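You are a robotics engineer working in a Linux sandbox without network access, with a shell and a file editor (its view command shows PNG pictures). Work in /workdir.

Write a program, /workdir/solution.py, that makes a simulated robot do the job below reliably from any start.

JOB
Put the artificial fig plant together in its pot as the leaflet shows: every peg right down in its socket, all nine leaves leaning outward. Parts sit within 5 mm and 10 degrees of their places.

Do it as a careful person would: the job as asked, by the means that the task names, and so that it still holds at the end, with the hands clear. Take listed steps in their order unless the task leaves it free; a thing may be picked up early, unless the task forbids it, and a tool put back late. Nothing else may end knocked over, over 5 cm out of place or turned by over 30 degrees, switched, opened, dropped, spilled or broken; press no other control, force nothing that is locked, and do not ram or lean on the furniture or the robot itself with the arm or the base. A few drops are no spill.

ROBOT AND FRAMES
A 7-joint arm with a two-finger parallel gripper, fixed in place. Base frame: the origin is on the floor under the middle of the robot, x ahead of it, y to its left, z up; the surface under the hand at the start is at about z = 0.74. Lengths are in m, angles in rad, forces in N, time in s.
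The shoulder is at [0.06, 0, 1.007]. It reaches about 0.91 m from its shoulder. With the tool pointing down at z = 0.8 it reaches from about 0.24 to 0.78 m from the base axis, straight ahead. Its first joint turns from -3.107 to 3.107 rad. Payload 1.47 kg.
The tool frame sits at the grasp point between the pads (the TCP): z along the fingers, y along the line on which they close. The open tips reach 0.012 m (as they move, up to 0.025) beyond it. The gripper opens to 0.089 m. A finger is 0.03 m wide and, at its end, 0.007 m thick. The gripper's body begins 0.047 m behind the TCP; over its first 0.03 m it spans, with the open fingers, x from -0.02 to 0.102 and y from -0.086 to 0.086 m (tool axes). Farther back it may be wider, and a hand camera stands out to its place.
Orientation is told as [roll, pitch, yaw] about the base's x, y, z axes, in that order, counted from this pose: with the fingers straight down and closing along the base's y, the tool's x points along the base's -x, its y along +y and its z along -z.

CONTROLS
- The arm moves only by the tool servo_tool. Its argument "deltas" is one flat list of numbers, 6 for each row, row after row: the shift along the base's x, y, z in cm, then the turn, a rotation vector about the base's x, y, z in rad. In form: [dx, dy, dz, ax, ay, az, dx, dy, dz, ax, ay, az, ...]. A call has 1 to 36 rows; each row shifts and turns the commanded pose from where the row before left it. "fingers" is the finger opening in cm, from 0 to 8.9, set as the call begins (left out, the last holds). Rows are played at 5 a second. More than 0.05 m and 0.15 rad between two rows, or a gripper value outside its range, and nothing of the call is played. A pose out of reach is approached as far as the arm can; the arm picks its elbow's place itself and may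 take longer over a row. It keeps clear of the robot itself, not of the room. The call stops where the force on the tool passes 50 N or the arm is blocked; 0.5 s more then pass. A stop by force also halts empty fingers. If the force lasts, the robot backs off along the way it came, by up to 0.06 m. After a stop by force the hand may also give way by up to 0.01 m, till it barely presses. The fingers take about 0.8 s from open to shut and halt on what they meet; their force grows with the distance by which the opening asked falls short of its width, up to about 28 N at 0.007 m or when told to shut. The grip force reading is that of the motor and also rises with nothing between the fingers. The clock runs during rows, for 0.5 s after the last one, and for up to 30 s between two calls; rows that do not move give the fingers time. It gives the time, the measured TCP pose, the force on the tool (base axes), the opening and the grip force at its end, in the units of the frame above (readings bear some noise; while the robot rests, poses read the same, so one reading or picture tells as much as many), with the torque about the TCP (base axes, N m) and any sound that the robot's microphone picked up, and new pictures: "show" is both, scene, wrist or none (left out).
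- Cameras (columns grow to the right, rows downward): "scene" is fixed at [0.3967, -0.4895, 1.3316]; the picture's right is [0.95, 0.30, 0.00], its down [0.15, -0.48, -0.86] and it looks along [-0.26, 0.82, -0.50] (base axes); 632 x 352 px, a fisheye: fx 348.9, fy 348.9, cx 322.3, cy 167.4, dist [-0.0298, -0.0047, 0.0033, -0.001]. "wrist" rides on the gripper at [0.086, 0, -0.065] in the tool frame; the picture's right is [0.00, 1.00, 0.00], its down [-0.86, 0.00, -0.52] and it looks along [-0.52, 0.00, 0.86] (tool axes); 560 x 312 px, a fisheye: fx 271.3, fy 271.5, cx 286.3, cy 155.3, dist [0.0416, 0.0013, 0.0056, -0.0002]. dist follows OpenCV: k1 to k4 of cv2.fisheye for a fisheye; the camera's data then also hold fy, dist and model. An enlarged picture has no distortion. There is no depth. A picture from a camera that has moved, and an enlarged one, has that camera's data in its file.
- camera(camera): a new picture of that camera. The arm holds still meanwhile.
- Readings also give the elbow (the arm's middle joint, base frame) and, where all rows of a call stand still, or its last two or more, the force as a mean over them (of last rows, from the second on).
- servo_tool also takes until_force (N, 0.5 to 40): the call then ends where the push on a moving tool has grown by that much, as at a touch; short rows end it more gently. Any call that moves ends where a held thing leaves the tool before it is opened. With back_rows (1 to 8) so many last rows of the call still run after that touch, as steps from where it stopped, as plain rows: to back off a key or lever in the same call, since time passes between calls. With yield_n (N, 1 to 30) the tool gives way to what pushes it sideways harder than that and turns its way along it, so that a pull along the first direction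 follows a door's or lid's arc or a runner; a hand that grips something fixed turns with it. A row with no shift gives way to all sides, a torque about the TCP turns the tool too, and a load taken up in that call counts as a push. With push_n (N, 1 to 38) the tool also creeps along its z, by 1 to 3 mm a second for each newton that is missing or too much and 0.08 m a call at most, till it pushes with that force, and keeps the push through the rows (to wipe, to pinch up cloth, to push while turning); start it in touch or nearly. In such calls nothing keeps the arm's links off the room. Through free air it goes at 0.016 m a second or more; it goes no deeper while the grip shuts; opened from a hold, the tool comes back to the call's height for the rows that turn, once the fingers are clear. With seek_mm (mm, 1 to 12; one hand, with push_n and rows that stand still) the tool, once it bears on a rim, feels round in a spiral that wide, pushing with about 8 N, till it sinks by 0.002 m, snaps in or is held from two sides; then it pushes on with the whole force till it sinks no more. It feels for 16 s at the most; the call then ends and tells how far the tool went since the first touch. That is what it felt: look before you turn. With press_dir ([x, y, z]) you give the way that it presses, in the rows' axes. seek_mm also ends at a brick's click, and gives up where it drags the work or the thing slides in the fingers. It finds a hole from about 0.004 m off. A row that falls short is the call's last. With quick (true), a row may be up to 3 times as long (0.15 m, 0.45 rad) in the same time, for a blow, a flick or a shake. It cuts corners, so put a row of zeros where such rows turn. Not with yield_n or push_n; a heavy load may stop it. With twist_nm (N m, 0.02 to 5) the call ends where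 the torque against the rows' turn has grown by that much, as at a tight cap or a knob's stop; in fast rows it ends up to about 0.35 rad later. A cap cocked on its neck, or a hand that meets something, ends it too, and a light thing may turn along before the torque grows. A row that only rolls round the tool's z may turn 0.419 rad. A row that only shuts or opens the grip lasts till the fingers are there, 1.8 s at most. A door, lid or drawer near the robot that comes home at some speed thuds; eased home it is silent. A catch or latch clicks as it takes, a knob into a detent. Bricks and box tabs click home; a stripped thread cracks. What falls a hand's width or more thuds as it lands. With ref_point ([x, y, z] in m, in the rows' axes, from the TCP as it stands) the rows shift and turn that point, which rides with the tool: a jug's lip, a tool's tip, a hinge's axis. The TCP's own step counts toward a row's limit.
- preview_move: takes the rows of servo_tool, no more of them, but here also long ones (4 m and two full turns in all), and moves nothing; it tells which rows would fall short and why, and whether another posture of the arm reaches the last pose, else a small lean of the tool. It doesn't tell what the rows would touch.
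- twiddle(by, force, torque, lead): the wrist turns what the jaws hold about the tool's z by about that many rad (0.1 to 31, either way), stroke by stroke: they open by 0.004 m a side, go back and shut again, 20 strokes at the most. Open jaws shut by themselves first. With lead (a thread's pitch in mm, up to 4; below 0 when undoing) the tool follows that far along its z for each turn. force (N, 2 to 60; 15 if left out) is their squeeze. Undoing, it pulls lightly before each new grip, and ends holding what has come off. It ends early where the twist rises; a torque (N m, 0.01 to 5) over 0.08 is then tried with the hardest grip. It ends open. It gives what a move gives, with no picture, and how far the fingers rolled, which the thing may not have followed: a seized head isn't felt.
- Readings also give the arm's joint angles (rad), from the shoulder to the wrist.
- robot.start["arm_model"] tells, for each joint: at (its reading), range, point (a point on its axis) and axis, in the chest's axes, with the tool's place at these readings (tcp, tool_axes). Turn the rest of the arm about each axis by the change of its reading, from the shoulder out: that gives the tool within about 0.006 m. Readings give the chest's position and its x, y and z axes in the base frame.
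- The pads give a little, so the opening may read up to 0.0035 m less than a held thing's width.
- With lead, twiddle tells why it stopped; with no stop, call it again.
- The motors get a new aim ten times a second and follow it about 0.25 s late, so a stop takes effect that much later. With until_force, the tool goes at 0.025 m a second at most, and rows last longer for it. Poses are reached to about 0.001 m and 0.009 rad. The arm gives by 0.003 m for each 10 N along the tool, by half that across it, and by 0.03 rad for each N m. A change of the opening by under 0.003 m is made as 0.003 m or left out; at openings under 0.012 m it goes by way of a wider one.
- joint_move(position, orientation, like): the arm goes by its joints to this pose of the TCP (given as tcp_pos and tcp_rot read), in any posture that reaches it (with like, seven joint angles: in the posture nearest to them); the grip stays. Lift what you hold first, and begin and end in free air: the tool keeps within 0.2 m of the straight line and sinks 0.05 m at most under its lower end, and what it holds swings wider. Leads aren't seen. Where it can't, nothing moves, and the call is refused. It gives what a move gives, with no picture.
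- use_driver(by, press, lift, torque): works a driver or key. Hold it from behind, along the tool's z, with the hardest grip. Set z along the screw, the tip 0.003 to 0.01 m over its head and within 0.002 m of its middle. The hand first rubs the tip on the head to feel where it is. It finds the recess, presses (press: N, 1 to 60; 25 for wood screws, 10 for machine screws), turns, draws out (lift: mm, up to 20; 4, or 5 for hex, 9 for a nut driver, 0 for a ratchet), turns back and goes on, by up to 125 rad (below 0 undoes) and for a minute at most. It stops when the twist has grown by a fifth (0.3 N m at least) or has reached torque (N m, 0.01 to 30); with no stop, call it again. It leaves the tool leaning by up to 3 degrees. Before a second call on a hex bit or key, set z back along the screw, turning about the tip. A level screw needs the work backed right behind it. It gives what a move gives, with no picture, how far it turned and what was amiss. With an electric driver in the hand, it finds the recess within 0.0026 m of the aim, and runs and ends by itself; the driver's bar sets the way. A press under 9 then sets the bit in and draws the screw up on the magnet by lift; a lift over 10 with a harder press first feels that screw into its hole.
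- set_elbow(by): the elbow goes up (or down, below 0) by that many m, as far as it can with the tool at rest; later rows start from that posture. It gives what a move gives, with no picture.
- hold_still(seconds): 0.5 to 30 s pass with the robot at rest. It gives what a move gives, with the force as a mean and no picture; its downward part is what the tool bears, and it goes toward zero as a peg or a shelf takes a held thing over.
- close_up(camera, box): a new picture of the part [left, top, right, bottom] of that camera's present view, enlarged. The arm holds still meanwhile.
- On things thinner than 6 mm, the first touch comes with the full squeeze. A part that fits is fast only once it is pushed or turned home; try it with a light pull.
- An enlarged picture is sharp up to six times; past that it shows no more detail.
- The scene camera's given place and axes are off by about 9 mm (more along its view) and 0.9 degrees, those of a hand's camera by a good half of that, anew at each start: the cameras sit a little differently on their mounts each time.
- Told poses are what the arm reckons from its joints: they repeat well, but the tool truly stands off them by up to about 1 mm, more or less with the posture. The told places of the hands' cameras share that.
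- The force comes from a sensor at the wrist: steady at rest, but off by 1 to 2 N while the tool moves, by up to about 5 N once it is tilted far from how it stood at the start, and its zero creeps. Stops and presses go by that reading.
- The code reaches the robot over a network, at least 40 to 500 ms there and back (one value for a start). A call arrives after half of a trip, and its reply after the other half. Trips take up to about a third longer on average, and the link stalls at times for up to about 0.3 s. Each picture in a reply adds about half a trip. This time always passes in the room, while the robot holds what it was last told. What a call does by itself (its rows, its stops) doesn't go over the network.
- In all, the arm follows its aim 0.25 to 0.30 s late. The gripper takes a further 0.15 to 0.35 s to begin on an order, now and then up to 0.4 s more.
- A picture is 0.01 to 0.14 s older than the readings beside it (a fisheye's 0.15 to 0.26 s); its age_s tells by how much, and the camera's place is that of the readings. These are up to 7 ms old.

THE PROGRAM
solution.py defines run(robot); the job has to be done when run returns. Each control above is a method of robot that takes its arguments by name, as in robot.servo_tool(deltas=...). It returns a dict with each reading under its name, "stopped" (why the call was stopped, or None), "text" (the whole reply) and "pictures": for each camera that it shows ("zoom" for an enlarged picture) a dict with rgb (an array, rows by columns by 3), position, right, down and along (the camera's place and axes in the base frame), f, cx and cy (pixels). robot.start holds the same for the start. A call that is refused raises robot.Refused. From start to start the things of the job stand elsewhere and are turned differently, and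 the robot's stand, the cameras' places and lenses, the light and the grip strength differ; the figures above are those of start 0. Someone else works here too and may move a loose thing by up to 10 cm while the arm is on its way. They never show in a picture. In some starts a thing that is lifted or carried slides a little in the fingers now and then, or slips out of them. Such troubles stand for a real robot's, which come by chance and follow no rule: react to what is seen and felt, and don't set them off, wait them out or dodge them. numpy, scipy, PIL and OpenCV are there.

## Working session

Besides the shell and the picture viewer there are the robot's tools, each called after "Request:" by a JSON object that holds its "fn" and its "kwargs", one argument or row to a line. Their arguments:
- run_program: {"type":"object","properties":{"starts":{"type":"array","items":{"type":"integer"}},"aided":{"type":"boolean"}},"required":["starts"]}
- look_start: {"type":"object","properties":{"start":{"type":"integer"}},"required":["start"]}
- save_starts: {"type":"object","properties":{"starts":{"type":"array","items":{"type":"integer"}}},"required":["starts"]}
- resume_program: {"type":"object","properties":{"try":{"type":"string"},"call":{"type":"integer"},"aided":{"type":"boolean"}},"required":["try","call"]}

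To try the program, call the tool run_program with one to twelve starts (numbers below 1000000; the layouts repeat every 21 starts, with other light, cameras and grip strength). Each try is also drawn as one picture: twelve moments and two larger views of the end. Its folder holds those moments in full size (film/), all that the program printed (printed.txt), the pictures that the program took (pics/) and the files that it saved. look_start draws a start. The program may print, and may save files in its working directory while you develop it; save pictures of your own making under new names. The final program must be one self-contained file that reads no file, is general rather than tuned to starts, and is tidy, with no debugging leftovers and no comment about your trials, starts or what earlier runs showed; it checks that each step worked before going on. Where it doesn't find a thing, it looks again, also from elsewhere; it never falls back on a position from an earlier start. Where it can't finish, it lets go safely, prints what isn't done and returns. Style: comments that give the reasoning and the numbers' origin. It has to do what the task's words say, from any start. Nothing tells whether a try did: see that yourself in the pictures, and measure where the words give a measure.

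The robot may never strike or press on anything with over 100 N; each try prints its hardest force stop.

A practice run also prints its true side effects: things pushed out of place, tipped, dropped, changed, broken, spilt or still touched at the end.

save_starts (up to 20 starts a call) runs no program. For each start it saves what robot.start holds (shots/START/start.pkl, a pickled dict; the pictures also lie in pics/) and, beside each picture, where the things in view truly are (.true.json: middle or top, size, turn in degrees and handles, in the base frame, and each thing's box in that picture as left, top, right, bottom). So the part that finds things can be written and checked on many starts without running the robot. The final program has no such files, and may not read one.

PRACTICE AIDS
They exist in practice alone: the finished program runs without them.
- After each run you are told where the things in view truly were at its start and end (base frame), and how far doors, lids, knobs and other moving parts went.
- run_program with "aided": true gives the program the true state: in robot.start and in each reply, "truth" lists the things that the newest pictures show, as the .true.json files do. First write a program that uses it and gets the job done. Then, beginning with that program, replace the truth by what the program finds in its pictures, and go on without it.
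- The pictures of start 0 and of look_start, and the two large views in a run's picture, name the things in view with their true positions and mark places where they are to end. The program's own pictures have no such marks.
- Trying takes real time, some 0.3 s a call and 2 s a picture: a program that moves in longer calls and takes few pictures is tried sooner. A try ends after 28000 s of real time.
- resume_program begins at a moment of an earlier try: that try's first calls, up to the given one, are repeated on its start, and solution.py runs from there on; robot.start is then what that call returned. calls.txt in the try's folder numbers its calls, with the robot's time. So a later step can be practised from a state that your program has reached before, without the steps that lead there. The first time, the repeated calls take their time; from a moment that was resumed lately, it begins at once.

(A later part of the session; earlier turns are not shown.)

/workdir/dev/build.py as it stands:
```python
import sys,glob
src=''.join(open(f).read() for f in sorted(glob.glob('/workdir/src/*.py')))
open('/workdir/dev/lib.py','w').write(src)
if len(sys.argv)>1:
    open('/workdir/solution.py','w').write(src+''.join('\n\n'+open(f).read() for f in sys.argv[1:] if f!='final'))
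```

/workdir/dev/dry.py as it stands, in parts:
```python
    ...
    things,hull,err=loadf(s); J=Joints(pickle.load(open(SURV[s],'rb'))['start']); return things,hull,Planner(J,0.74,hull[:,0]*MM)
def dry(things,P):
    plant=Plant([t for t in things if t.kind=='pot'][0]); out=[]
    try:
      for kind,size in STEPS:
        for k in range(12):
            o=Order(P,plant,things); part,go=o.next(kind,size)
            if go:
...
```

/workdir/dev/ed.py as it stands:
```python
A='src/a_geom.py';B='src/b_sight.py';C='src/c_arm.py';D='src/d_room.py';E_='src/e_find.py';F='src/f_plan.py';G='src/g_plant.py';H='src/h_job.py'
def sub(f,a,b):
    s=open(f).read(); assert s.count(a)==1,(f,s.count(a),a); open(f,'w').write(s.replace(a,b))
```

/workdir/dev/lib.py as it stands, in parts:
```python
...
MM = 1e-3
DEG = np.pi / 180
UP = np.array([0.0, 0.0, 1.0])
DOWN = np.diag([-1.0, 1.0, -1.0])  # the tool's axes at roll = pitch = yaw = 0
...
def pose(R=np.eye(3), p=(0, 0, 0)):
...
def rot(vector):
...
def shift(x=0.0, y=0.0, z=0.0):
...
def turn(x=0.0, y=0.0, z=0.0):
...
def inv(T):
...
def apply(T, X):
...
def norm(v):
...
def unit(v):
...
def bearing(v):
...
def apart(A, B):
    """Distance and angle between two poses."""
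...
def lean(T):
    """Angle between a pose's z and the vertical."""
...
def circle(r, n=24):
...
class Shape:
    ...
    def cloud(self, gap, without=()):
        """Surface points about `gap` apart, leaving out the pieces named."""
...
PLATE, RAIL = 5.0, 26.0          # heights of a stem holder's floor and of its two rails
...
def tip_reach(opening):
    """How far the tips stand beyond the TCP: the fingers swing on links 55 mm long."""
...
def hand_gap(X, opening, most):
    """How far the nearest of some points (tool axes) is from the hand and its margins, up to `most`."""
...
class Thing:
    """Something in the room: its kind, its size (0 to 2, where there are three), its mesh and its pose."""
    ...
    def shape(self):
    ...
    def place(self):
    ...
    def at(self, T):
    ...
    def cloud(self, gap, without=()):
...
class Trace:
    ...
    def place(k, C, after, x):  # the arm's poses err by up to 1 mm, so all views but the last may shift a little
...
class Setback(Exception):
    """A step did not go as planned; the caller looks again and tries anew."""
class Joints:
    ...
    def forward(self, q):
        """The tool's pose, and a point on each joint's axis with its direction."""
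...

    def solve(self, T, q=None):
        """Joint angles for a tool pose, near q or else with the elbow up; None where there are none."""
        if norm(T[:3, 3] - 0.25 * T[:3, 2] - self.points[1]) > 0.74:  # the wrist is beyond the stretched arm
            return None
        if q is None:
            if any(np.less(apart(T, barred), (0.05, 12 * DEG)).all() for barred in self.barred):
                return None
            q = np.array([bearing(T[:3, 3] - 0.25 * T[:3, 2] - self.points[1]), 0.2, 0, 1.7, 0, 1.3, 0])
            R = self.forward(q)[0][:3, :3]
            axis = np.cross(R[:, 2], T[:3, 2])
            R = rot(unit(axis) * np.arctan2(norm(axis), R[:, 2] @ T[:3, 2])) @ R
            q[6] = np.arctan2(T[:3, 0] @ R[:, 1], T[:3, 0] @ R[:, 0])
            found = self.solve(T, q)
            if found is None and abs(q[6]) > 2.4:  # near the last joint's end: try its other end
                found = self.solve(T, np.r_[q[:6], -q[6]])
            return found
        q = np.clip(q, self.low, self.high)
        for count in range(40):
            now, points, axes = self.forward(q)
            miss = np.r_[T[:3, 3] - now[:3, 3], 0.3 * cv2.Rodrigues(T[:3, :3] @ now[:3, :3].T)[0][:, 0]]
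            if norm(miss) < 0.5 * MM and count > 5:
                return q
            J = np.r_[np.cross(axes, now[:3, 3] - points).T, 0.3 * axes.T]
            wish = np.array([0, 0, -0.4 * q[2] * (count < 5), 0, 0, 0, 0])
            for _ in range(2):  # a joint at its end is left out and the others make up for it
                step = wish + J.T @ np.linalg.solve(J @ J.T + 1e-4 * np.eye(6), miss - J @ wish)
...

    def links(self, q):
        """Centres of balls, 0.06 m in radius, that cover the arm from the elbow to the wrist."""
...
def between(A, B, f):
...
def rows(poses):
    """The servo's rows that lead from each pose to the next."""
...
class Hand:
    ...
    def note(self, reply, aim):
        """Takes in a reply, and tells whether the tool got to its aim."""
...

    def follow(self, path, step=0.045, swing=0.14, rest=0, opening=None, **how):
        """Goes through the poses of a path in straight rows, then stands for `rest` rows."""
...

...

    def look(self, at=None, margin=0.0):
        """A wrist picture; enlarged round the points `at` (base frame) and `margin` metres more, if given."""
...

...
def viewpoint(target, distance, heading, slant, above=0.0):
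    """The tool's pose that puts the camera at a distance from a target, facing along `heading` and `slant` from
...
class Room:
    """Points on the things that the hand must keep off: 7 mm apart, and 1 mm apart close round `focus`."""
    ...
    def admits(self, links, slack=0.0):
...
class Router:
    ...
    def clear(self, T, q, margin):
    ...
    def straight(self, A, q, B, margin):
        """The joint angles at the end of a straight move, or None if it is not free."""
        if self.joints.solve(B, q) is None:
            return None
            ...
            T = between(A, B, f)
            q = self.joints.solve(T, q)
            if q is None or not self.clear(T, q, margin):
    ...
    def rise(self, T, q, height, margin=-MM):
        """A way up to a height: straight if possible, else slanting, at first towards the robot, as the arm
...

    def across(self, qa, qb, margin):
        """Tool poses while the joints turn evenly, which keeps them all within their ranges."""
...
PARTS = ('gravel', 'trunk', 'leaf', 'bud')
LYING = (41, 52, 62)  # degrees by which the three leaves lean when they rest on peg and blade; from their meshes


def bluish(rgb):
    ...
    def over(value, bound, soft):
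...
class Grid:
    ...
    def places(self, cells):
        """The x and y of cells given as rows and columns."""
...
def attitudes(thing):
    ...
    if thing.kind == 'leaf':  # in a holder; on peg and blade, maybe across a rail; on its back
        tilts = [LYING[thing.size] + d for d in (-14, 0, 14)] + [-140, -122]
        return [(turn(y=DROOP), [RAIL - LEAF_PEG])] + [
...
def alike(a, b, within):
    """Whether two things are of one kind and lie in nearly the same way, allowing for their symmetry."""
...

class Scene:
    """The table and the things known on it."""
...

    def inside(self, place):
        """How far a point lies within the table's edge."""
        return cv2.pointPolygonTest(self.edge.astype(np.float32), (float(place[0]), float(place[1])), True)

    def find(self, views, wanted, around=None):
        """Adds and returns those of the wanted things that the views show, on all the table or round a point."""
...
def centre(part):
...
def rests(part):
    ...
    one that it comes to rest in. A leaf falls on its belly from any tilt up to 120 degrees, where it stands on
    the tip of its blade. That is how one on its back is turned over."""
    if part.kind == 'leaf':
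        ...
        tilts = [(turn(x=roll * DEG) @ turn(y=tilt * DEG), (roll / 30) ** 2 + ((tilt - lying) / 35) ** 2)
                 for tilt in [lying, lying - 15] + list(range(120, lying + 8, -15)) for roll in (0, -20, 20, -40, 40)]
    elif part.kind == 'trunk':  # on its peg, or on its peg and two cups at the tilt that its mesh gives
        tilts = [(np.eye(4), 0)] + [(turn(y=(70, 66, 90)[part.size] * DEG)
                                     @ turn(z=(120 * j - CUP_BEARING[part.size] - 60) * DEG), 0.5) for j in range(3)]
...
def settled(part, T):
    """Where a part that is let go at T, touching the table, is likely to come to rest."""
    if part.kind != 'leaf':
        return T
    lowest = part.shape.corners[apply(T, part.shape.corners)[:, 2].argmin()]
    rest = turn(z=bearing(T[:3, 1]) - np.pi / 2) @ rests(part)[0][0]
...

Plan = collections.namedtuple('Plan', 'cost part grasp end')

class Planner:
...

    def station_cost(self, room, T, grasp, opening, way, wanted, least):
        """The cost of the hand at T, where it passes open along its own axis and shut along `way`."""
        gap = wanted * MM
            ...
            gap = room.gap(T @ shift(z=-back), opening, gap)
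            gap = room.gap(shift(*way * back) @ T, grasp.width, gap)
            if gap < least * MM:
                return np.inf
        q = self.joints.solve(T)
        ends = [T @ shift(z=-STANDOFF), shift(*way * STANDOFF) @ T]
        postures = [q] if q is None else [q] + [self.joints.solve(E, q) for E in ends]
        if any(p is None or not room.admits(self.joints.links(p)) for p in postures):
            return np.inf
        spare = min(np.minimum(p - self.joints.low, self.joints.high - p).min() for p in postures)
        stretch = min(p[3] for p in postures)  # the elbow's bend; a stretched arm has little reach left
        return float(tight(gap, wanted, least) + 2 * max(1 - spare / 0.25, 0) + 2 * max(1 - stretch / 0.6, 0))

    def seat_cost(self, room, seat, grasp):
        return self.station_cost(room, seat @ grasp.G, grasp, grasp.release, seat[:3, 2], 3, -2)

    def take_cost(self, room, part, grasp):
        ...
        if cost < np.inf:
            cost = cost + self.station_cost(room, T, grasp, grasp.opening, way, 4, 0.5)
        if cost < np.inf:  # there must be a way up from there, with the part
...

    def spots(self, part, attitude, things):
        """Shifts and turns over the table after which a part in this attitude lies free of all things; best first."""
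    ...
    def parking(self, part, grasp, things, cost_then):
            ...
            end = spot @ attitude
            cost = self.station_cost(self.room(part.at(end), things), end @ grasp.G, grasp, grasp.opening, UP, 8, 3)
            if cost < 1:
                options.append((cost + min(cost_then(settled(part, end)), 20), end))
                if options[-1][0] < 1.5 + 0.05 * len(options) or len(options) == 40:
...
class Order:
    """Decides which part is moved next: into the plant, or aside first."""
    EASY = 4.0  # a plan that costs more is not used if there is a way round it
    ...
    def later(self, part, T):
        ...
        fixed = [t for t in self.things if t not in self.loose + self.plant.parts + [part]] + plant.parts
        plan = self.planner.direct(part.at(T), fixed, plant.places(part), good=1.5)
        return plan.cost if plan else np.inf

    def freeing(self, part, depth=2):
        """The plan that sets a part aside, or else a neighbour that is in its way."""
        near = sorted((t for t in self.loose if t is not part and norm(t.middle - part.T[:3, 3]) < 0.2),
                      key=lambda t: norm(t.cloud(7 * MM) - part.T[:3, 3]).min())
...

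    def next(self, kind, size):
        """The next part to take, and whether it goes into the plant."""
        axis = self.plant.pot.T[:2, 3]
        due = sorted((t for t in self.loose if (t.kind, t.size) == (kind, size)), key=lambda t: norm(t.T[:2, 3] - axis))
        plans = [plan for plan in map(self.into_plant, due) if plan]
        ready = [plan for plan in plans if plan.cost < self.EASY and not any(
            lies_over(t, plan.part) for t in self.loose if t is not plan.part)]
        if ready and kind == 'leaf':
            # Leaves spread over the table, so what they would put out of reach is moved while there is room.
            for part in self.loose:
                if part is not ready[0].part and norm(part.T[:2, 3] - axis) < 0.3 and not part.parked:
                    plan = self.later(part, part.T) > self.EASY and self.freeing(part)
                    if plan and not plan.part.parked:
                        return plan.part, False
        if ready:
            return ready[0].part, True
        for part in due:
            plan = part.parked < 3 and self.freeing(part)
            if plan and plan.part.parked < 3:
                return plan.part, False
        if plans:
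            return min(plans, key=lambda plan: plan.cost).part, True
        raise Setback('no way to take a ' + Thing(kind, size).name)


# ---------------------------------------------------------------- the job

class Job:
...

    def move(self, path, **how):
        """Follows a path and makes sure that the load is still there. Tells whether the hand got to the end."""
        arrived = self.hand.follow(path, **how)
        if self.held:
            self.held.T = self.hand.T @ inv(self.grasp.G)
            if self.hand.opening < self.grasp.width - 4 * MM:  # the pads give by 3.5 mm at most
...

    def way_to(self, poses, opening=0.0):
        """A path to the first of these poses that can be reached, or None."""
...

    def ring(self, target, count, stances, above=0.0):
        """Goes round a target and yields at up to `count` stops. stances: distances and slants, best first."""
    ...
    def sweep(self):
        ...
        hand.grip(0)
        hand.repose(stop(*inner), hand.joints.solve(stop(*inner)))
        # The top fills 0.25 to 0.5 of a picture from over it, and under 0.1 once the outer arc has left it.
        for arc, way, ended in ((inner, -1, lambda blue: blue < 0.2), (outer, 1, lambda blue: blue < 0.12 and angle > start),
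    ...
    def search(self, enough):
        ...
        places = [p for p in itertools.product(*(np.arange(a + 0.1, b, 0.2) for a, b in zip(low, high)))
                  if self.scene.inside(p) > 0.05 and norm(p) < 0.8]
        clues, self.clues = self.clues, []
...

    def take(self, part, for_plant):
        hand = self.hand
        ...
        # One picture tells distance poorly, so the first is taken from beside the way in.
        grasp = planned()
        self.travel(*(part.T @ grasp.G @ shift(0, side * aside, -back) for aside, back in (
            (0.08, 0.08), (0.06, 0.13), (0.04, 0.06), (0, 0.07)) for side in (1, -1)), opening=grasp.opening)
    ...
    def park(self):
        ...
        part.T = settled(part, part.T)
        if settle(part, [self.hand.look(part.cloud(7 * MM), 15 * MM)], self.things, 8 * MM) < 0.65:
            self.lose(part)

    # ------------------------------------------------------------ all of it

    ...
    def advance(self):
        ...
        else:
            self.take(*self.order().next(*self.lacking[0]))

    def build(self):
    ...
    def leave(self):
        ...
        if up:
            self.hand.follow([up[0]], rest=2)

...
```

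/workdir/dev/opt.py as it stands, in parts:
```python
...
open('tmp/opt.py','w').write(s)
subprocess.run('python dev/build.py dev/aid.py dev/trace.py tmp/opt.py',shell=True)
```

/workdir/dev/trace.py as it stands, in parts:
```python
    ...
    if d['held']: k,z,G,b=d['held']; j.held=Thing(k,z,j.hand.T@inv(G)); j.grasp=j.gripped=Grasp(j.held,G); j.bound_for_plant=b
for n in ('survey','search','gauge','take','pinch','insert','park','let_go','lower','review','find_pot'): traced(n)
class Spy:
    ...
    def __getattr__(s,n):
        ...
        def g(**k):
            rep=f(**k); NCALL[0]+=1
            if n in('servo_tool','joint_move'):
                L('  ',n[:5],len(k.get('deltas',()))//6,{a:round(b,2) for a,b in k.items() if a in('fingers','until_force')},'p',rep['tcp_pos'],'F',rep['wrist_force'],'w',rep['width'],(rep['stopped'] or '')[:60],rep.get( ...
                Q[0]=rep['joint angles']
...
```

```bash
cd /workdir; cat > tmp/e1.py <<'E'
exec(open('dev/ed.py').read())
# ---- arm
sub(C,'''        """Joint angles for a tool pose, near q or else with the elbow up; None where there are none."""
        if norm(T[:3, 3] - 0.25 * T[:3, 2] - self.points[1]) > 0.74:  # the wrist is beyond the stretched arm
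            return None
        if q is None:
            if any(np.less(apart(T, barred), (0.05, 12 * DEG)).all() for barred in self.barred):
                return None
            q = np.array([bearing(T[:3, 3] - 0.25 * T[:3, 2] - self.points[1]), 0.2, 0, 1.7, 0, 1.3, 0])
            R = self.forward(q)[0][:3, :3]
            axis = np.cross(R[:, 2], T[:3, 2])
            R = rot(unit(axis) * np.arctan2(norm(axis), R[:, 2] @ T[:3, 2])) @ R
            q[6] = np.arctan2(T[:3, 0] @ R[:, 1], T[:3, 0] @ R[:, 0])
            found = self.solve(T, q)
            if found is None and abs(q[6]) > 2.4:  # near the last joint's end: try its other end
                found = self.solve(T, np.r_[q[:6], -q[6]])
            return found
        q = np.clip(q, self.low, self.high)
        for count in range(40):
            now, points, axes = self.forward(q)
            miss = np.r_[T[:3, 3] - now[:3, 3], 0.3 * cv2.Rodrigues(T[:3, :3] @ now[:3, :3].T)[0][:, 0]]
            if norm(miss) < 0.5 * MM and count > 5:
                return q
            J = np.r_[np.cross(axes, now[:3, 3] - points).T, 0.3 * axes.T]
            wish = np.array([0, 0, -0.4 * q[2] * (count < 5), 0, 0, 0, 0])
''','''        """Joint angles for a tool pose with the elbow up, or None."""
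        if any(np.less(apart(T, barred), (0.05, 12 * DEG)).all() for barred in self.barred):
            return None
        q = np.array([bearing(T[:3, 3] - 0.25 * T[:3, 2] - self.points[1]), 0.2, 0, 1.7, 0, 1.3, 0])
        R = self.forward(q)[0][:3, :3]
        axis = np.cross(R[:, 2], T[:3, 2])
        R = rot(unit(axis) * np.arctan2(norm(axis), R[:, 2] @ T[:3, 2])) @ R
        q[6] = np.arctan2(T[:3, 0] @ R[:, 1], T[:3, 0] @ R[:, 0])
        found = self.track(T, q, 5)
        if found is None and abs(q[6]) > 2.4:  # near the last joint's end: try its other end
            found = self.track(T, np.r_[q[:6], -q[6]], 5)
        return found

    def track(self, T, q, pulls=0):
        """Joint angles for a tool pose by the least change from q, as the servo takes them, or None. The first
        `pulls` steps also draw the elbow upright."""
        if norm(T[:3, 3] - 0.25 * T[:3, 2] - self.points[1]) > 0.74:  # the wrist is beyond the stretched arm
            return None
        q = np.clip(q, self.low, self.high)
        for count in range(40):
            now, points, axes = self.forward(q)
            miss = np.r_[T[:3, 3] - now[:3, 3], 0.3 * cv2.Rodrigues(T[:3, :3] @ now[:3, :3].T)[0][:, 0]]
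            if norm(miss) < 0.5 * MM and count > pulls:
                return q
            J = np.r_[np.cross(axes, now[:3, 3] - points).T, 0.3 * axes.T]
            wish = np.array([0, 0, -0.4 * q[2] * (count < pulls), 0, 0, 0, 0])
''')
sub(C,"    def solve(self, T, q=None):","    def solve(self, T):")
s=open(C).read()
a=s.index("    def follow(self, path"); b=s.index("    def look(self, at=None")
s=s[:a]+'''    def go(self, T, step=0.045, swing=0.14, rest=0, opening=None, **how):
        """Goes straight to a pose in rows of the servo, then stands for `rest` rows."""
        distance, angle = apart(self.T, T)
        count = int(np.ceil(max(distance / step, angle / swing) - 1e-6))
        poses = [between(self.T, T, k / count) for k in range(count)] + [T] * (rest + 1)
        if opening is not None:
            how['fingers'] = float(opening * 100)
        for first in range(0, len(poses) - 1, 36):
            part = poses[first:first + 37]
            if not self.note(self.robot.servo_tool(deltas=rows(part), **how), part[-1]):
                return False
        return True

    def can_go(self, T):
        """Asks the robot, which knows its own body, whether the straight way to a pose stays in reach."""
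        return 'fall short' not in self.robot.preview_move(deltas=rows([self.T, T]))['text']

    def grip(self, opening):
        self.go(self.T, rest=1, opening=opening)
        return self.opening

    def repose(self, T, q):
        """Goes to a pose by the joints, and ends in the posture q."""
        angles = Rotation.from_matrix(T[:3, :3] @ DOWN).as_euler('xyz')
        return self.note(self.robot.joint_move(position=T[:3, 3].tolist(), orientation=angles.tolist(),
                                               like=q.tolist()), T)

'''+s[b:]
open(C,'w').write(s)
# ---- router
s=open(D).read()
s=s.replace("self.joints.solve(B, q)","self.joints.track(B, q)").replace("self.joints.solve(T, q)","self.joints.track(T, q)")
a=s.index("    def across(")
s=s[:a]+'''    def across(self, qa, qb):
        """Whether the way is free on which all joints turn evenly."""
        postures = np.linspace(qa, qb, int(np.abs(qb - qa).max() / 0.04) + 2)[1:]
        return all(self.clear(self.joints.forward(q)[0], q, 25 * MM) for q in postures)

    def route(self, A, qa, B):
        """The stages of a way from A to B, short of the last one, which is straight; None if there is no way.
        Under the servo the elbow wanders sideways, where it could brush the plant, so long ways go up, across
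        by the joints and down. A stage is a pose with its posture, or with None if it is straight."""
        qb = self.joints.solve(B)
        if qb is None:
            return None
        end = self.straight(A, qa, B, 8 * MM) if apart(A, B)[0] < 0.2 else None
        if end is not None and norm(self.joints.links(end) - self.joints.links(qb)).max() < 0.025:
            if np.abs(end - qb)[4:].max() < 0.5:
                return []
        heights = self.room.table + np.array([0, 0.15, 0.22, 0.29, 0.35, 0.41, 0.47])
        for slack in (1, 5, 25):  # after a mishap the hand may seem to be caught, and has to get out all the same
            ups = [self.rise(A, qa, height, -slack * MM) for height in heights]
            if any(ups[4:]):
                break
        for height, up in zip(heights, ups):
            down = up and self.rise(B, qb, height)
            if down and self.across(up[1], down[1]):
                # In stages this short, the tool strays by 3 cm at most from a straight line.
                count = int((np.abs(down[1] - up[1]) / (0.6, 0.6, 0.6, 0.6, 1, 1, 9)).max()) + 1
                postures = np.linspace(up[1], down[1], count + 1)[1:-1]
                return [(up[0], None)] + [(self.joints.forward(q)[0], q) for q in postures] + [down]
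        return None if end is None else []
'''
open(D,'w').write(s)
# ---- finder
sub(E_,'''LYING = (41, 52, 62)  # degrees by which the three leaves lean when they rest on peg and blade; from their meshes
''','''LYING = (41, 52, 62)  # degrees by which the three leaves lean when they rest on peg and blade; from their meshes
ON_BACK = (-143, -134, -125)  # the same when they rest on stalk and midrib
''')
sub(E_,"+ [-140, -122]","+ [ON_BACK[thing.size] + d for d in (-12, 2)]")
sub(E_,'''    def inside(self, place):
        """How far a point lies within the table's edge."""
        return cv2.pointPolygonTest(self.edge.astype(np.float32), (float(place[0]), float(place[1])), True)

''','')
sub(E_,'''class Scene:''','''def inside(edge, place):
    """How far a point lies within the table's edge."""
    return cv2.pointPolygonTest(edge.astype(np.float32), (float(place[0]), float(place[1])), True)


class Scene:''')
# ---- planner
sub(F,'''    the tip of its blade. That is how one on its back is turned over."""''','''    the tip of its blade. That is how one on its back is turned over; where that can't be done, it is first
    moved as it lies."""''')
sub(F,'''for roll in (0, -20, 20, -40, 40)]
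''','''for roll in (0, -20, 20, -40, 40)]
        tilts.append((turn(y=ON_BACK[part.size] * DEG), 9))
''')
sub(F,'''    if part.kind != 'leaf':
        return T
''','''    if part.kind != 'leaf' or T[2, 0] > 0:  # not a leaf, or one on its back
        return T
''')
sub(F,'''Plan = collections''','''def pushed(part, touch, move):
    """The poses that a part goes through as one of its points is pushed over the table without slipping. Friction
    is taken to act round its middle, at 0.6 of its radius (the ellipsoidal model of slow pushing)."""
    T, touch, spread, poses = part.T, apply(inv(part.T), touch), (0.6 * part.shape.radius) ** 2, []
    for step in [move / 8] * 8:
        middle = apply(T, part.shape.middle)
        arm = (apply(T, touch) - middle) * (1, 1, 0)
        slide = (spread * step + arm * (arm @ step)) / (spread + arm @ arm)
        T = shift(*middle + slide) @ turn(*np.cross(arm, slide) / spread) @ shift(*-middle) @ T
        poses.append(T)
    return poses


Plan = collections''')
sub(F,'''    def station_cost(self, room, T, grasp, opening, way, wanted, least):
        """The cost of the hand at T, where it passes open along its own axis and shut along `way`."""''','''    def station_cost(self, room, T, width, opening, way, wanted, least):
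        """The cost of the hand at T, where it passes open along its own axis and shut to `width` along `way`."""''')
sub(F,"@ T, grasp.width, gap)","@ T, width, gap)")
sub(F,"[self.joints.solve(E, q) for E in ends]","[self.joints.track(E, q) for E in ends]")
sub(F,'''        return float(tight(gap, wanted, least) + 2 * max(1 - spare / 0.25, 0) + 2 * max(1 - stretch / 0.6, 0))''',
'''        bend = min(p[5] for p in postures)     # round a straight wrist the joints spin for a small move
        return float(tight(gap, wanted, least) + 2 * np.clip([1 - spare / 0.25, 1 - stretch / 0.6, 1 - bend / 0.5], 0, 1).sum())''')
sub(F,"seat @ grasp.G, grasp, grasp.release","seat @ grasp.G, grasp.width, grasp.release")
sub(F,"(room, T, grasp, grasp.opening, way","(room, T, grasp.width, grasp.opening, way")
sub(F,"end @ grasp.G, grasp, grasp.opening, UP","end @ grasp.G, grasp.width, grasp.opening, UP")
sub(F,'''    def spots(self''','''    def lanes(self, part):
        """Ways to push a part with the shut fingers, over the table or a holder: the tool's pose 6 mm short of
        the part, the direction, and the point touched. The tips measure 32 by 14 mm, and more further up."""
        X = part.cloud(2.5 * MM)
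        for heading, aside, height in itertools.product(range(0, 360, 20), np.linspace(-0.7, 0.7, 5), (0, PLATE, RAIL)):
            lane = (shift(*part.middle[:2], self.table + (height + 3) * MM) @ turn(z=heading * DEG)
                    @ shift(y=aside * part.shape.radius))
            Y = apply(inv(lane), X)
            for spin, (ahead, wide) in zip((0, 90, 180, 270), [(16 * MM, 7 * MM), (10 * MM, 16 * MM)] * 2):
                met = Y[(np.abs(Y[:, 1]) < wide) & (Y[:, 2] > 3 * MM)]
                if len(met) > 4:
                    touch = met[met[:, 0].argmin()]
                    start = lane @ shift(touch[0] - ahead - 6 * MM, 0, tip_reach(0)) @ turn(z=spin * DEG) @ pose(DOWN)
                    if hand_gap(apply(inv(start), X), 0.0, 4 * MM) > 2.5 * MM:
                        yield start, lane[:3, 0], apply(lane, touch)

    def shove(self, part, things):
        """The tool's first and last pose for a push after which a part can likely be taken, or None."""
        room, options = Room(things, self.table), []
        others = cKDTree(np.concatenate([t.cloud(2.5 * MM) for t in things]))

        def crowding(T):
            """How many of the part's points meet other things, apart from what it lies on."""
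            X = apply(T, part.shape.cloud(2.5 * MM)) + UP * 5 * MM
            return np.isfinite(others.query(X, distance_upper_bound=2 * MM)[0]).sum()

        for start, way, touch in self.lanes(part):
            cost = self.station_cost(room, start, 0.0, 0.0, way, 3, 0.5)
            poses = pushed(part, touch, way * (STANDOFF - 6 * MM)) if cost < np.inf else None
            if poses and inside(self.edge, part.at(poses[-1]).middle) > part.shape.radius:
                # Where it ends is only a guess, so its handle should end well clear of everything.
                cost += 0.1 * (max(map(crowding, poses)) - crowding(part.T))
                cost -= 150 * min(room.distance(centre(part.at(poses[-1]))[None] + UP * 0.02), 0.05)
                options.append((cost, start, shift(*way * STANDOFF) @ start, poses[-1]))
        best, seen = (np.inf, None), []
        for cost, start, end, T in sorted(options, key=lambda option: option[0]):
            if len(seen) < 30 and not any(alike(part.at(T), other, 8 * MM) for other in seen):
                seen.append(part.at(T))
                plan = self.lift(seen[-1], things)
                best = min(best, (cost + (plan.cost if plan else 30), (start, end)), key=lambda b: b[0])
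        return best[1]

    def spots(self''')
# ---- order
sub(G,'''"""Decides which part is moved next: into the plant, or aside first."""''','''"""Decides which part is moved next: into the plant, or first aside, or pushed to where it can be taken."""''')
sub(G,'''        plan = self.planner.direct(part.at(T), fixed, plant.places(part), good=1.5)
        return plan.cost if plan else np.inf
''','''        plan = self.planner.direct(part.at(T), fixed, plant.places(part), good=1.5)
        if plan:
            return plan.cost
        plan = self.planner.lift(part.at(T), fixed)  # it will have to be put down once more
        return 10 + (plan.cost if plan else 20)
''')
sub(F,"options.append((cost + min(cost_then(settled(part, end)), 20), end))","options.append((cost + cost_then(settled(part, end)), end))")
s=open(G).read(); a=s.index("    def next(self")
s=s[:a]+'''    def next(self, kind, size):
        """The next part to move, and how: 'in', 'aside' or 'push'."""
        axis = self.plant.pot.T[:2, 3]
        due = sorted((t for t in self.loose if (t.kind, t.size) == (kind, size)), key=lambda t: norm(t.T[:2, 3] - axis))
        plans = [plan for plan in map(self.into_plant, due) if plan]
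        ready = [plan for plan in plans if plan.cost < self.EASY and not any(
            lies_over(t, plan.part) for t in self.loose if t is not plan.part)]
        if ready and kind == 'leaf':
            # Leaves spread over the table, so what they would put out of reach is moved while there is room.
            for part in self.loose:
                near = part is not ready[0].part and norm(part.T[:2, 3] - axis) < 0.3 and not part.parked
                if near and self.later(part, part.T) > self.EASY:
                    plan = self.freeing(part)
                    if plan is None:
                        return part, 'push'
                    if not plan.part.parked:
                        return plan.part, 'aside'
        if ready:
            return ready[0].part, 'in'
        for part in due:
            plan = part.parked < 3 and self.freeing(part)
            if plan and plan.part.parked < 3:
                return plan.part, 'aside'
        if plans:
            return min(plans, key=lambda plan: plan.cost).part, 'in'
        return min(due, key=lambda part: part.parked), 'push'
'''
open(G,'w').write(s)
# ---- job
s=open(H).read()
a=s.index("    def move(self, path"); b=s.index("        if self.held:\n            self.held.T")
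s=s[:a]+'''    def move(self, T, posture=None, **how):
        """Moves the tool and makes sure that the load is still there. Tells whether the hand got to the end."""
        arrived = self.hand.go(T, **how) if posture is None else self.hand.repose(T, posture)
'''+s[b:]
a=s.index("    def way_to("); b=s.index("    def ring(")
s=s[:a]+'''    def reaches(self, T, opening=None):
        """Travels to a pose through free air, if there is a way."""
        self.withdraw()
        hand = self.hand
        stages = self.router(opening or 0.0).route(hand.T, hand.q, T)
        if stages is None:
            return False
        hand.joints.barred.append(T)  # until it has proved to be in reach
        try:
            arrived = all(self.move(*stage) for stage in stages)
            if arrived and not hand.can_go(T):
                return False
        except hand.robot.Refused:
            return False
        if not (arrived and self.move(T, rest=3, opening=opening)):
            self.mistrust_plant()
            raise Setback('the arm stopped short')
        hand.joints.barred.pop()
        return True

    def travel(self, *poses, opening=None):
        """Travels to the first of these poses that can be reached."""
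        if not any(self.reaches(T, opening) for T in poses):
            self.hand.joints.barred.append(poses[0])
            raise Setback('no free way for the hand')

'''+s[b:]
import re
s=re.sub(r"self\.move\(\[(.*?)\], ",r"self.move(\1, ",s)
open(H,'w').write(s)
sub(H,'''        hand.repose(stop(*inner), hand.joints.solve(stop(*inner)))
''','''        with contextlib.suppress(hand.robot.Refused):
            hand.repose(stop(*inner), hand.joints.solve(stop(*inner)))
''')
sub(H,"self.scene.inside(p)","inside(self.scene.edge, p)")
sub(H,"self.hand.follow([up[0]], rest=2)","self.hand.go(up[0], rest=2)")
s=open(H).read(); a=s.index("    def take(self"); b=s.index("        grasp = planned()\n        self.travel(part.T @ grasp.G @ shift(z=-STANDOFF)")
s=s[:a]+'''    def inspect(self, part, poses, opening):
        """Measures a loose part from the first of these poses that can be reached, or else from any side, and
        makes sure that its neighbours are still there too."""
        self.travel(*poses, *(viewpoint(part.middle, 0.25, bearing(part.middle) + heading * DEG, 25 * DEG)
                              for heading in (90, -90, 45, -45, 135, -135, 0)), opening=opening)
        wide, view = self.hand.look(), self.hand.look(part.cloud(7 * MM), 12 * MM)
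        moved = [t for t in self.things if t is not part and t.kind != 'leaflet' and not self.in_plant(t)
                 and norm(t.middle - centre(part)) < 0.25 and self.scene.gone(t, wide)]
        if all(settle(part, [view], self.things, reach) < 0.65 for reach in (6 * MM, 12 * MM, 4 * MM)):
            moved.append(part)
        for thing in moved:
            self.lose(thing)
        if moved:
            raise Setback('not where it was: ' + ', '.join(t.name for t in moved))
        return view

    def push(self, part):
        """Pushes a part that cannot be taken as it lies with the shut fingers, and then looks for it anew."""
        part.parked += 1
        views = [self.inspect(part, [], 0.0)]
        views += [self.hand.look(part.cloud(7 * MM), 12 * MM) for _ in self.ring(part.middle, 2, ((0.25, 25), (0.35, 20)))]
        settle(part, views, self.things, 3 * MM)
        shove = self.planner.shove(part, [t for t in self.things if t is not part])
        if shove is None:
            raise Setback('no way to move the ' + part.name)
        start, end = shove
        self.travel(shift(z=STANDOFF) @ start, opening=0.0)
        self.way_back = self.hand.T
        self.lose(part)
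        self.creep(start, 4 * MM)
        self.move(end, step=4 * MM, rest=1, until_force=5)
        self.way_back = None
        self.move(between(self.hand.T, start, 0.1), rest=1)  # off the part, so as not to lift it
        self.move(shift(z=STANDOFF) @ self.hand.T, step=10 * MM)
        self.mistrust_plant()
        raise Setback('the %s had to be pushed free' % part.name)

    def take(self, part, for_plant):
        hand = self.hand

        def planned():
            plan = self.order().into_plant(part) if for_plant else self.order().aside(part)
            if plan is None:
                raise Setback('no way to take the %s as it lies' % part.name)
            return plan.grasp

        # One picture tells distance poorly, so the first is taken from beside the way in.
        grasp = planned()
        views = [self.inspect(part, [part.T @ grasp.G @ shift(0, side * aside, -back) for aside, back in (
            (0.08, 0.08), (0.06, 0.13), (0.04, 0.06)) for side in (1, -1)], grasp.opening)]
'''+s[b:]
open(H,'w').write(s)
sub(H,'''self.things, 8 * MM) < 0.65:
            self.lose(part)
''','''self.things, 8 * MM) < 0.65:
            self.lose(part)
            raise Setback('the %s did not stay as it was put down' % part.name)
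''')
sub(H,'''            self.take(*self.order().next(*self.lacking[0]))
''','''            part, how = self.order().next(*self.lacking[0])
            if how == 'push':
                self.push(part)
            else:
                self.take(part, how == 'in')
''')
E
python tmp/e1.py && python dev/build.py && grep -n "self.move(\|\.follow(\|solve(.*,.*)" src/*.py | cut -c1-170
```

```text
src/b_sight.py:170:            z = np.linalg.solve(A, ((trust * (share * offset).sum(2)) @ J - x / sigma)[..., None])[..., 0]
src/c_arm.py:33:    def solve(self, T):
src/c_arm.py:61:                step = wish + J.T @ np.linalg.solve(J @ J.T + 1e-4 * np.eye(6), miss - J @ wish)
src/f_plan.py:223:            if router.rise(T, self.joints.solve(T), self.table + 0.3) is None:
src/h_job.py:50:        if not self.move(T, step=step, swing=0.05, rest=3, until_force=10):
src/h_job.py:59:            self.move(T, step=10 * MM, swing=0.05, rest=1)
src/h_job.py:70:            arrived = all(self.move(*stage) for stage in stages)
src/h_job.py:75:        if not (arrived and self.move(T, rest=3, opening=opening)):
src/h_job.py:270:        self.move(end, step=4 * MM, rest=1, until_force=5)
src/h_job.py:272:        self.move(between(self.hand.T, start, 0.1), rest=1)  # off the part, so as not to lift it
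src/h_job.py:273:        self.move(shift(z=STANDOFF) @ self.hand.T, step=10 * MM)
src/h_job.py:314:        self.move(shift(*way * STANDOFF) @ hand.T, step=8 * MM, rest=2)
src/h_job.py:376:            self.move(self.over_seat(-6 * MM, nudge), step=1.2 * MM, rest=1, until_force=push)
src/h_job.py:420:        self.move(self.hand.T @ shift(z=-STANDOFF), step=6 * MM, rest=3)
src/h_job.py:432:        self.move(shift(z=6 * MM) @ end @ self.grasp.G, step=10 * MM, until_force=4)
src/h_job.py:433:        self.move(shift(z=-MM) @ end @ self.grasp.G, step=1.2 * MM, rest=1, until_force=3)
src/h_job.py:499:                self.move(shift(z=-drop) @ self.hand.T, step=4 * MM, rest=1, until_force=3)
```

```bash
cd /workdir; cat > tmp/e2.py <<'E'
exec(open('dev/ed.py').read())
s=open(H).read(); a=s.index("        hand.joints.barred.append(T)  # until"); b=s.index("    def travel(")
s=s[:a]+'''        stopped = False
        with contextlib.suppress(hand.robot.Refused):
            stopped = not all(self.move(*stage) for stage in stages)
            if not stopped and hand.can_go(T):
                stopped = not self.move(T, rest=3, opening=opening)
                if not stopped:
                    return True
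        hand.joints.barred.append(T)
        if stopped:
            self.mistrust_plant()
            raise Setback('the arm stopped short')
        return False

'''+s[b:]
open(H,'w').write(s)
s=open('dev/trace.py').read()
s=s.replace("'review','find_pot')","'review','find_pot','push')")
s=s.replace("            rep=f(**k); NCALL[0]+=1\n","            try: rep=f(**k)\n            except s.Refused as e: L('   REFUSED',n,str(e)[:200],k); raise\n            NCALL[0]+=1\n")
s=s.replace("'q',np.round(rep['joint angles'],2).tolist())","'q',np.round(rep['joint angles'],2).tolist(),*(['like',np.round(np.subtract(rep['joint angles'],k['like']),2).tolist()] if 'like' in k else []))")
open('dev/trace.py','w').write(s)
s=open('dev/dry.py').read()
s=s.replace("            if go:\n","""            if go=='push':
                LAND.clear(); sh=P.shove(part,o.without(part)); out.append('{push '+part.name+'}'); part.parked+=1
                if sh is None: raise Setback('no shove')
                part.T=LAND[sh[0].tobytes()]; part.parked=0; continue
            if go=='in':
""")
s=s.replace("def dry(things,P):","""LAND={}; _pushed=pushed; _lanes=Planner.lanes; CUR=[None]
def lanes(self,part):
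    for l in _lanes(self,part): CUR[0]=l[0]; yield l
Planner.lanes=lanes
def pushed(*a): r=_pushed(*a); LAND[CUR[0].tobytes()]=r[-1]; return r
def dry(things,P):""")
open('dev/dry.py','w').write(s)
E
python tmp/e2.py; python dev/build.py; cat > tmp/t4.py <<'E'
import sys,time; sys.path.insert(0,'/workdir/dev'); sys.path.insert(0,'/workdir/tmp')
from t3 import *
import lib
np.set_printoptions(precision=2,suppress=True)
j=job_at('023_start44',818); part,fp=j.order().next(*j.lacking[0]); p=j.order().into_plant(part); g=p.grasp; print(part.T[:3,3],fp,p.cost)
J=j.hand.joints; q=np.array([-3.06, -0.85, 1.78, 2.51, -0.74, -0.5, 1.52]); T=J.forward(q)[0]; R=j.router(g.opening); t=time.time()
st=R.route(T,q,part.T@g.G@shift(z=-STANDOFF)); print(time.time()-t); [print(' ',a[:3,3],b) for a,b in st]
ims=[]
for run in ('023_start49','023_start55'):
    j=job_at(run,last(run)); t=time.time()
    for k in range(4):
        o=j.order(); part,how=o.next(*j.lacking[0]); print(run,part.name,part.T[:3,3],how,'%.0fs'%(time.time()-t))
        if how!='aside': break
        p=o.aside(part); E=j.planner.parking(part,p.grasp,o.without(part),lambda E:o.later(part,E)); print('  cost',p.cost,lean(E)/DEG); part.T=settled(part,E); part.parked+=1
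    if how=='push':
        sh=j.planner.shove(part,o.without(part)); print(sh and [s[:3,3] for s in sh],time.time()-t); ims.append(local(j.things,part.middle,extra=[s[:3,3] for s in sh]))
th,hull,err=pickle.load(open('tmp/found33.pkl','rb')); th=[Thing(*t) for t in th]; P=Planner(J,0.74,hull[:,0]*MM)
part=[t for t in th if t.name=='medium leaf'][2]; rest=[t for t in th if t is not part]; t=time.time()
sh=P.shove(part,rest); print([s[:3,3] for s in sh],sh[0][:3,0],time.time()-t); ims.append(local(th,part.middle,extra=[s[:3,3] for s in sh]))
l=[l for l in P.lanes(part) if np.allclose(l[0],sh[0])][0]; c=part.middle; part.T=pushed(part,l[2],l[1]*0.039)[-1]; ims.append(local(th,c,extra=[s[:3,3] for s in sh])); print(P.lift(part,rest).cost)
mont(ims,3,420)
E
python tmp/t4.py
```

```text
[ 0.33 -0.56  0.75] in 3.3755274341674855
2.226447582244873
  [ 0.31 -0.38  0.96] None
  [ 0.34 -0.43  0.99] [-1.18 -0.21  0.21  2.44 -1.08  0.32  1.58]
  [ 0.33 -0.5   0.96] [-0.64  0.06 -0.39  2.23 -1.45  0.4   1.81]
023_start49 small leaf [ 0.46 -0.13  0.75] aside 1s
  cost 9.115838629594068 125.00000000000001
023_start49 small leaf [0.35 0.38 0.75] aside 5s
  cost 6.858005165028976 119.99999999999999
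023_start49 small leaf [0.34 0.42 0.75] in 6s
023_start55 small leaf [0.33 0.6  0.75] aside 0s
  cost 9.290667284248169 125.00000000000001
023_start55 small leaf [0.01 0.53 0.75] aside 4s
  cost 6.858005165028976 119.99999999999999
023_start55 small leaf [-0.    0.61  0.75] in 5s
[array([ 0.6 , -0.36,  0.77]), array([ 0.61, -0.41,  0.77])] [-0.98 -0.17  0.  ] 32.05166292190552
0.02716582674183836
```

View /workdir/tmp/a.png

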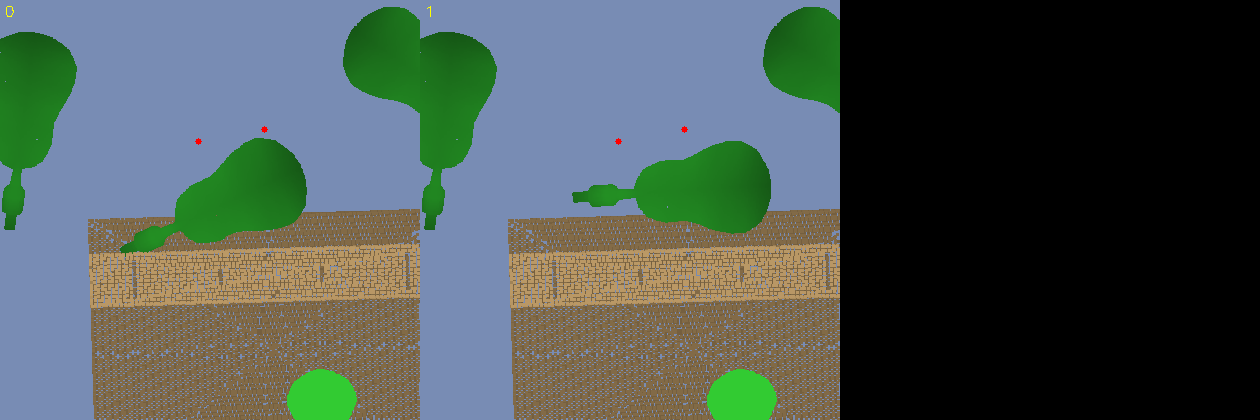

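```bash
cd /workdir; cat > tmp/e3.py <<'E'
exec(open('dev/ed.py').read())
sub(F,'''                    if hand_gap(apply(inv(start), X), 0.0, 4 * MM) > 2.5 * MM:
''','''                    inward = unit((Y - touch)[norm((Y - touch)[:, :2]) < 12 * MM, :2].mean(0))  # else the tips glance off
                    if inward[0] > np.cos(25 * DEG) and hand_gap(apply(inv(start), X), 0.0, 4 * MM) > 2.5 * MM:
''')
sub(F,"np.linspace(-0.7, 0.7, 5)","np.linspace(-0.8, 0.8, 9)")
sub(F,"len(seen) < 30","len(seen) < 15")
E
python tmp/e3.py; python dev/build.py; cat > tmp/t5.py <<'E'
import sys,time; sys.path.insert(0,'/workdir/dev'); sys.path.insert(0,'/workdir/tmp')
from t3 import *
import lib
np.set_printoptions(precision=3,suppress=True)
j=job_at('023_start44',818); J=j.hand.joints; ims=[]
th,hull,err=pickle.load(open('tmp/found33.pkl','rb')); th=[Thing(*t) for t in th]; P=Planner(J,0.74,hull[:,0]*MM)
part=[t for t in th if t.name=='medium leaf'][2]; rest=[t for t in th if t is not part]; t=time.time(); c=part.middle
for k in range(2):
  sh=P.shove(part,rest); print([s[:3,3] for s in sh],sh[0][:3,0],time.time()-t); ims.append(local(th,c,extra=[s[:3,3] for s in sh]))
  l=[l for l in P.lanes(part) if np.allclose(l[0],sh[0])][0]; part.T=pushed(part,l[2],l[1]*0.039)[-1]; ims.append(local(th,c,extra=[s[:3,3] for s in sh])); p=P.lift(part,rest); print(p and p.cost)
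  if p: break
mont(ims,3,420)
E
python tmp/t5.py
```

```text
[array([ 0.615, -0.374,  0.768]), array([ 0.592, -0.413,  0.768])] [0.5   0.866 0.   ] 16.83117413520813
0.11701658969847024
```

View /workdir/tmp/a.png

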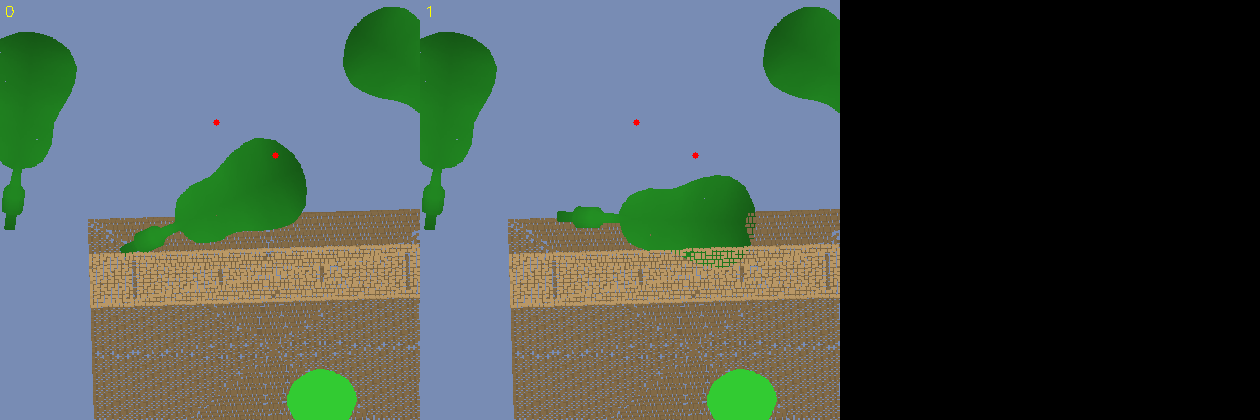

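```bash
cd /workdir; cat > tmp/e4.py <<'E'
exec(open('dev/ed.py').read())
s=open(F).read()
a=s.index("def pushed("); b=s.index("Plan = collections"); s=s[:a]+s[b:]
a=s.index("    def lanes("); b=s.index("    def spots(")
s=s[:a]+'''    def drag(self, part, things):
        """How to slide a part to where it can be taken: the tool's pose with the shut fingers on its middle, and
        the direction. None if there is no way."""
        room, X, options = Room(things, self.table), part.cloud(2.5 * MM), []
        others = cKDTree(np.concatenate([t.cloud(2.5 * MM) for t in things]))

        def crowding(move):
            """How many of the part's points meet other things, apart from what it lies on."""
            return np.isfinite(others.query(X + move + UP * 5 * MM, distance_upper_bound=2 * MM)[0]).sum()

        starts = []
        for spin in (90, 270, 45, 225, 135, 315):  # at first with the tips' long side along a leaf's midrib
            T = shift(*part.middle[:2]) @ turn(z=bearing(part.T[:3, 1]) + spin * DEG) @ pose(DOWN)
            under = (np.abs(apply(inv(T), X)[:, :2]) < (16 * MM, 7 * MM)).all(1)
            starts.append(shift(z=X[under, 2].max(initial=self.table) + tip_reach(0)) @ T)
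        for way in np.c_[circle(1, 24), np.zeros(24)]:
            moved = part.at(shift(*way * STANDOFF) @ part.T)
            costs = [self.station_cost(room, T, 0.0, 0.0, way, 8, 3) + k // 2 for k, T in enumerate(starts)]
            if min(costs) < np.inf and inside(self.edge, moved.middle) > min(inside(self.edge, part.middle), 0.08):
                plan = self.lift(moved, things)
                cost = min(costs) + (plan.cost if plan else 20)
                cost += 0.3 * (max(crowding(way * d) for d in np.linspace(0, STANDOFF, 10)) - crowding(0))
                cost -= 150 * min(room.distance(centre(moved)[None] + UP * 0.02), 0.05)  # it may lag behind the tips
                options.append((cost, starts[np.argmin(costs)], way))
        return min(options, key=lambda option: option[0])[1:] if options else None

'''+s[b:]
open(F,'w').write(s)
s=open(H).read()
a=s.index("    def push("); b=s.index("    def take(")
s=s[:a]+'''    def drag(self, part):
        """Slides a part that cannot be taken as it lies under the shut fingers, and then looks for it anew."""
        part.parked += 1
        self.inspect(part, [], 0.0)
        plan = self.planner.drag(part, [t for t in self.things if t is not part])
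        if plan is None:
            raise Setback('no way to move the ' + part.name)
        start, way = plan
        self.travel(shift(z=STANDOFF) @ start, opening=0.0)
        self.way_back = self.hand.T
        self.lose(part)
        self.creep(shift(z=12 * MM) @ start)
        self.move(shift(z=-12 * MM) @ start, step=1.2 * MM, until_force=2)
        self.move(shift(*way * STANDOFF) @ self.hand.T, step=3 * MM, push_n=2)
        self.way_back = shift(z=STANDOFF) @ self.hand.T
        self.mistrust_plant()
        raise Setback('the %s had to be slid free' % part.name)

'''+s[b:]
s=s.replace("how == 'push':\n                self.push(part)","how == 'drag':\n                self.drag(part)")
open(H,'w').write(s)
s=open(G).read().replace("'push'","'drag'").replace("or pushed to where","or dragged to where"); open(G,'w').write(s)
s=open('dev/trace.py').read().replace("'find_pot','push')","'find_pot','drag')"); open('dev/trace.py','w').write(s)
s=open('dev/dry.py').read()
a=s.index("LAND={}"); b=s.index("def dry("); s=s[:a]+s[b:]
a=s.index("            if go=='push'"); b=s.index("            if go=='in'")
s=s[:a]+"""            if go=='drag':
                sh=P.drag(part,o.without(part)); out.append('{drag '+part.name+'}'); part.parked+=1
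                if sh is None: raise Setback('no drag')
                part.T=shift(*sh[1]*0.04)@part.T; part.parked=0; continue
"""+s[b:]
s=s.replace("      for kind,size in STEPS:\n","      for kind,size in STEPS:\n        if not any((t.kind,t.size)==(kind,size) and t not in plant.parts for t in things): raise Setback('missing')\n")
open('dev/dry.py','w').write(s)
E
python tmp/e4.py; python dev/build.py; (python dev/dry.py "list(range(21,31))" > tmp/d1.txt 2>&1 & python dev/dry.py "list(range(31,41))" > tmp/d2.txt 2>&1; wait); cat tmp/d1.txt tmp/d2.txt | cut -c1-200
```

```text
21 9s [mL] [sL] [sL]
22 9s [sL] [mL] [sL] [sL]
23 10s [sL] [mL] [mL]
24 28s [mL] [sL] [lL] [sL] [mT] [sT] [lL] [mL]
25 9s [sL] [sL]
26 8s [sL] [sL] [mL] sL3.7(s0 p15)
27 10s [mL] [sL] [lL] [mL] [sL]
28 16s [mL] [sL11.3(s0 p-132)] [lL] FAIL missing
Traceback (most recent call last):
  File "/workdir/dev/dry.py", line 34, in <module>
    things,hull,P=world(s); t0=time.time(); plant,out=dry(things,P)
                                                      ~~~^^^^^^^^^^
  File "/workdir/dev/dry.py", line 16, in dry
    o=Order(P,plant,things); part,go=o.next(kind,size)
                                     ~~~~~~^^^^^^^^^^^
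  File "<string>", line 1698, in next
  File "<string>", line 1667, in freeing
  File "<string>", line 1650, in aside
  File "<string>", line 1442, in lift
  File "<string>", line 1406, in take_cost
  File "<string>", line 885, in rise
  File "<string>", line 866, in straight
  File "<string>", line 678, in track
TypeError: '>=' not supported between instances of 'NoneType' and 'float'
31 14s [sL] [mL] sL3.5(s0 p25)
Traceback (most recent call last):
  File "/workdir/dev/dry.py", line 34, in <module>
    things,hull,P=world(s); t0=time.time(); plant,out=dry(things,P)
                  ~~~~~^^^
  File "/workdir/dev/dry.py", line 9, in world
    things,hull,err=loadf(s); J=Joints(pickle.load(open(SURV[s],'rb'))['start']); return things,hull,Planner(J,0.74,hull[:,0]*MM)
                    ~~~~~^^^
  File "<string>", line 18, in loadf
FileNotFoundError: [Errno 2] No such file or directory: '/workdir/tmp/found32.pkl'
```

```bash
cd /workdir; cat > tmp/e5.py <<'E'
exec(open('dev/ed.py').read())
sub(F,'''        q = self.joints.solve(T)
        ends = [T @ shift(z=-STANDOFF), shift(*way * STANDOFF) @ T]
        postures = [q] if q is None else [q] + [self.joints.track(E, q) for E in ends]
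        if any(p is None or not room.admits(self.joints.links(p)) for p in postures):
            return np.inf
''','''        postures = []
        for E in (T, T @ shift(z=-STANDOFF), shift(*way * STANDOFF) @ T):
            q = self.joints.solve(E)
            postures.append(q)
            if q is None or np.abs(q - postures[0]).max() > 1 or not room.admits(self.joints.links(q)):
                return np.inf
''')
E
python tmp/e5.py; python dev/build.py; ls tmp/found*; (python dev/dry.py "[21,22,23,24,25,26,27,29,30]" > tmp/d1.txt 2>&1 & python dev/dry.py "[31,33,34,35,36,37,38,39,40]" > tmp/d2.txt 2>&1; wait); cat tmp/d1.txt tmp/d2.txt | cut -c1-200
```

```text
tmp/found21.pkl
tmp/found22.pkl
tmp/found23.pkl
tmp/found24.pkl
tmp/found25.pkl
tmp/found26.pkl
tmp/found27.pkl
tmp/found28.pkl
tmp/found29.pkl
tmp/found30.pkl
tmp/found31.pkl
tmp/found33.pkl
tmp/found34.pkl
tmp/found35.pkl
tmp/found36.pkl
tmp/found37.pkl
tmp/found38.pkl
tmp/found40.pkl
21 11s [mL] [sL] [sL]
22 11s [sL] [mL] [sL] [sL]
23 15s [sL] [mL] [mL]
24 38s [mL] [sL] [lL] [sL] [mT] [sT] [lL] [mL]
25 16s [sL] [mL] [sL]
26 12s [sL] [sL] [mL] sL3.7(s0 p15)
27 14s [mL] [sL] [lL] [mL] [sL]
29 13s [lL] sL3.7(s0 p15) [sL] [sL]
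30 26s [sL] [mL] [sL] [mL]
31 16s [sL] [mL] sL3.5(s0 p25)
33 26s [mL] [sL] {drag medium leaf} [mL] [sL]
34 25s [lL] [sL] [sL]
35 22s [mL] [sL] sL3.5(s0 p10)
36 14s [sL] [mL] [lL]
37 23s [mL] [sL] [lL] mL3.5(s0 p30) [sL8.0(s0 p-180)] sL3.9(s0 p20)
38 13s [sL] [lL] [mL] sL3.7(s0 p15)
Traceback (most recent call last):
  File "/workdir/dev/dry.py", line 34, in <module>
    things,hull,P=world(s); t0=time.time(); plant,out=dry(things,P)
                  ~~~~~^^^
  File "/workdir/dev/dry.py", line 9, in world
    things,hull,err=loadf(s); J=Joints(pickle.load(open(SURV[s],'rb'))['start']); return things,hull,Planner(J,0.74,hull[:,0]*MM)
                    ~~~~~^^^
  File "<string>", line 18, in loadf
FileNotFoundError: [Errno 2] No such file or directory: '/workdir/tmp/found39.pkl'
```

```bash
cd /workdir; python dev/opt.py 99
```

```text
(no output)
```

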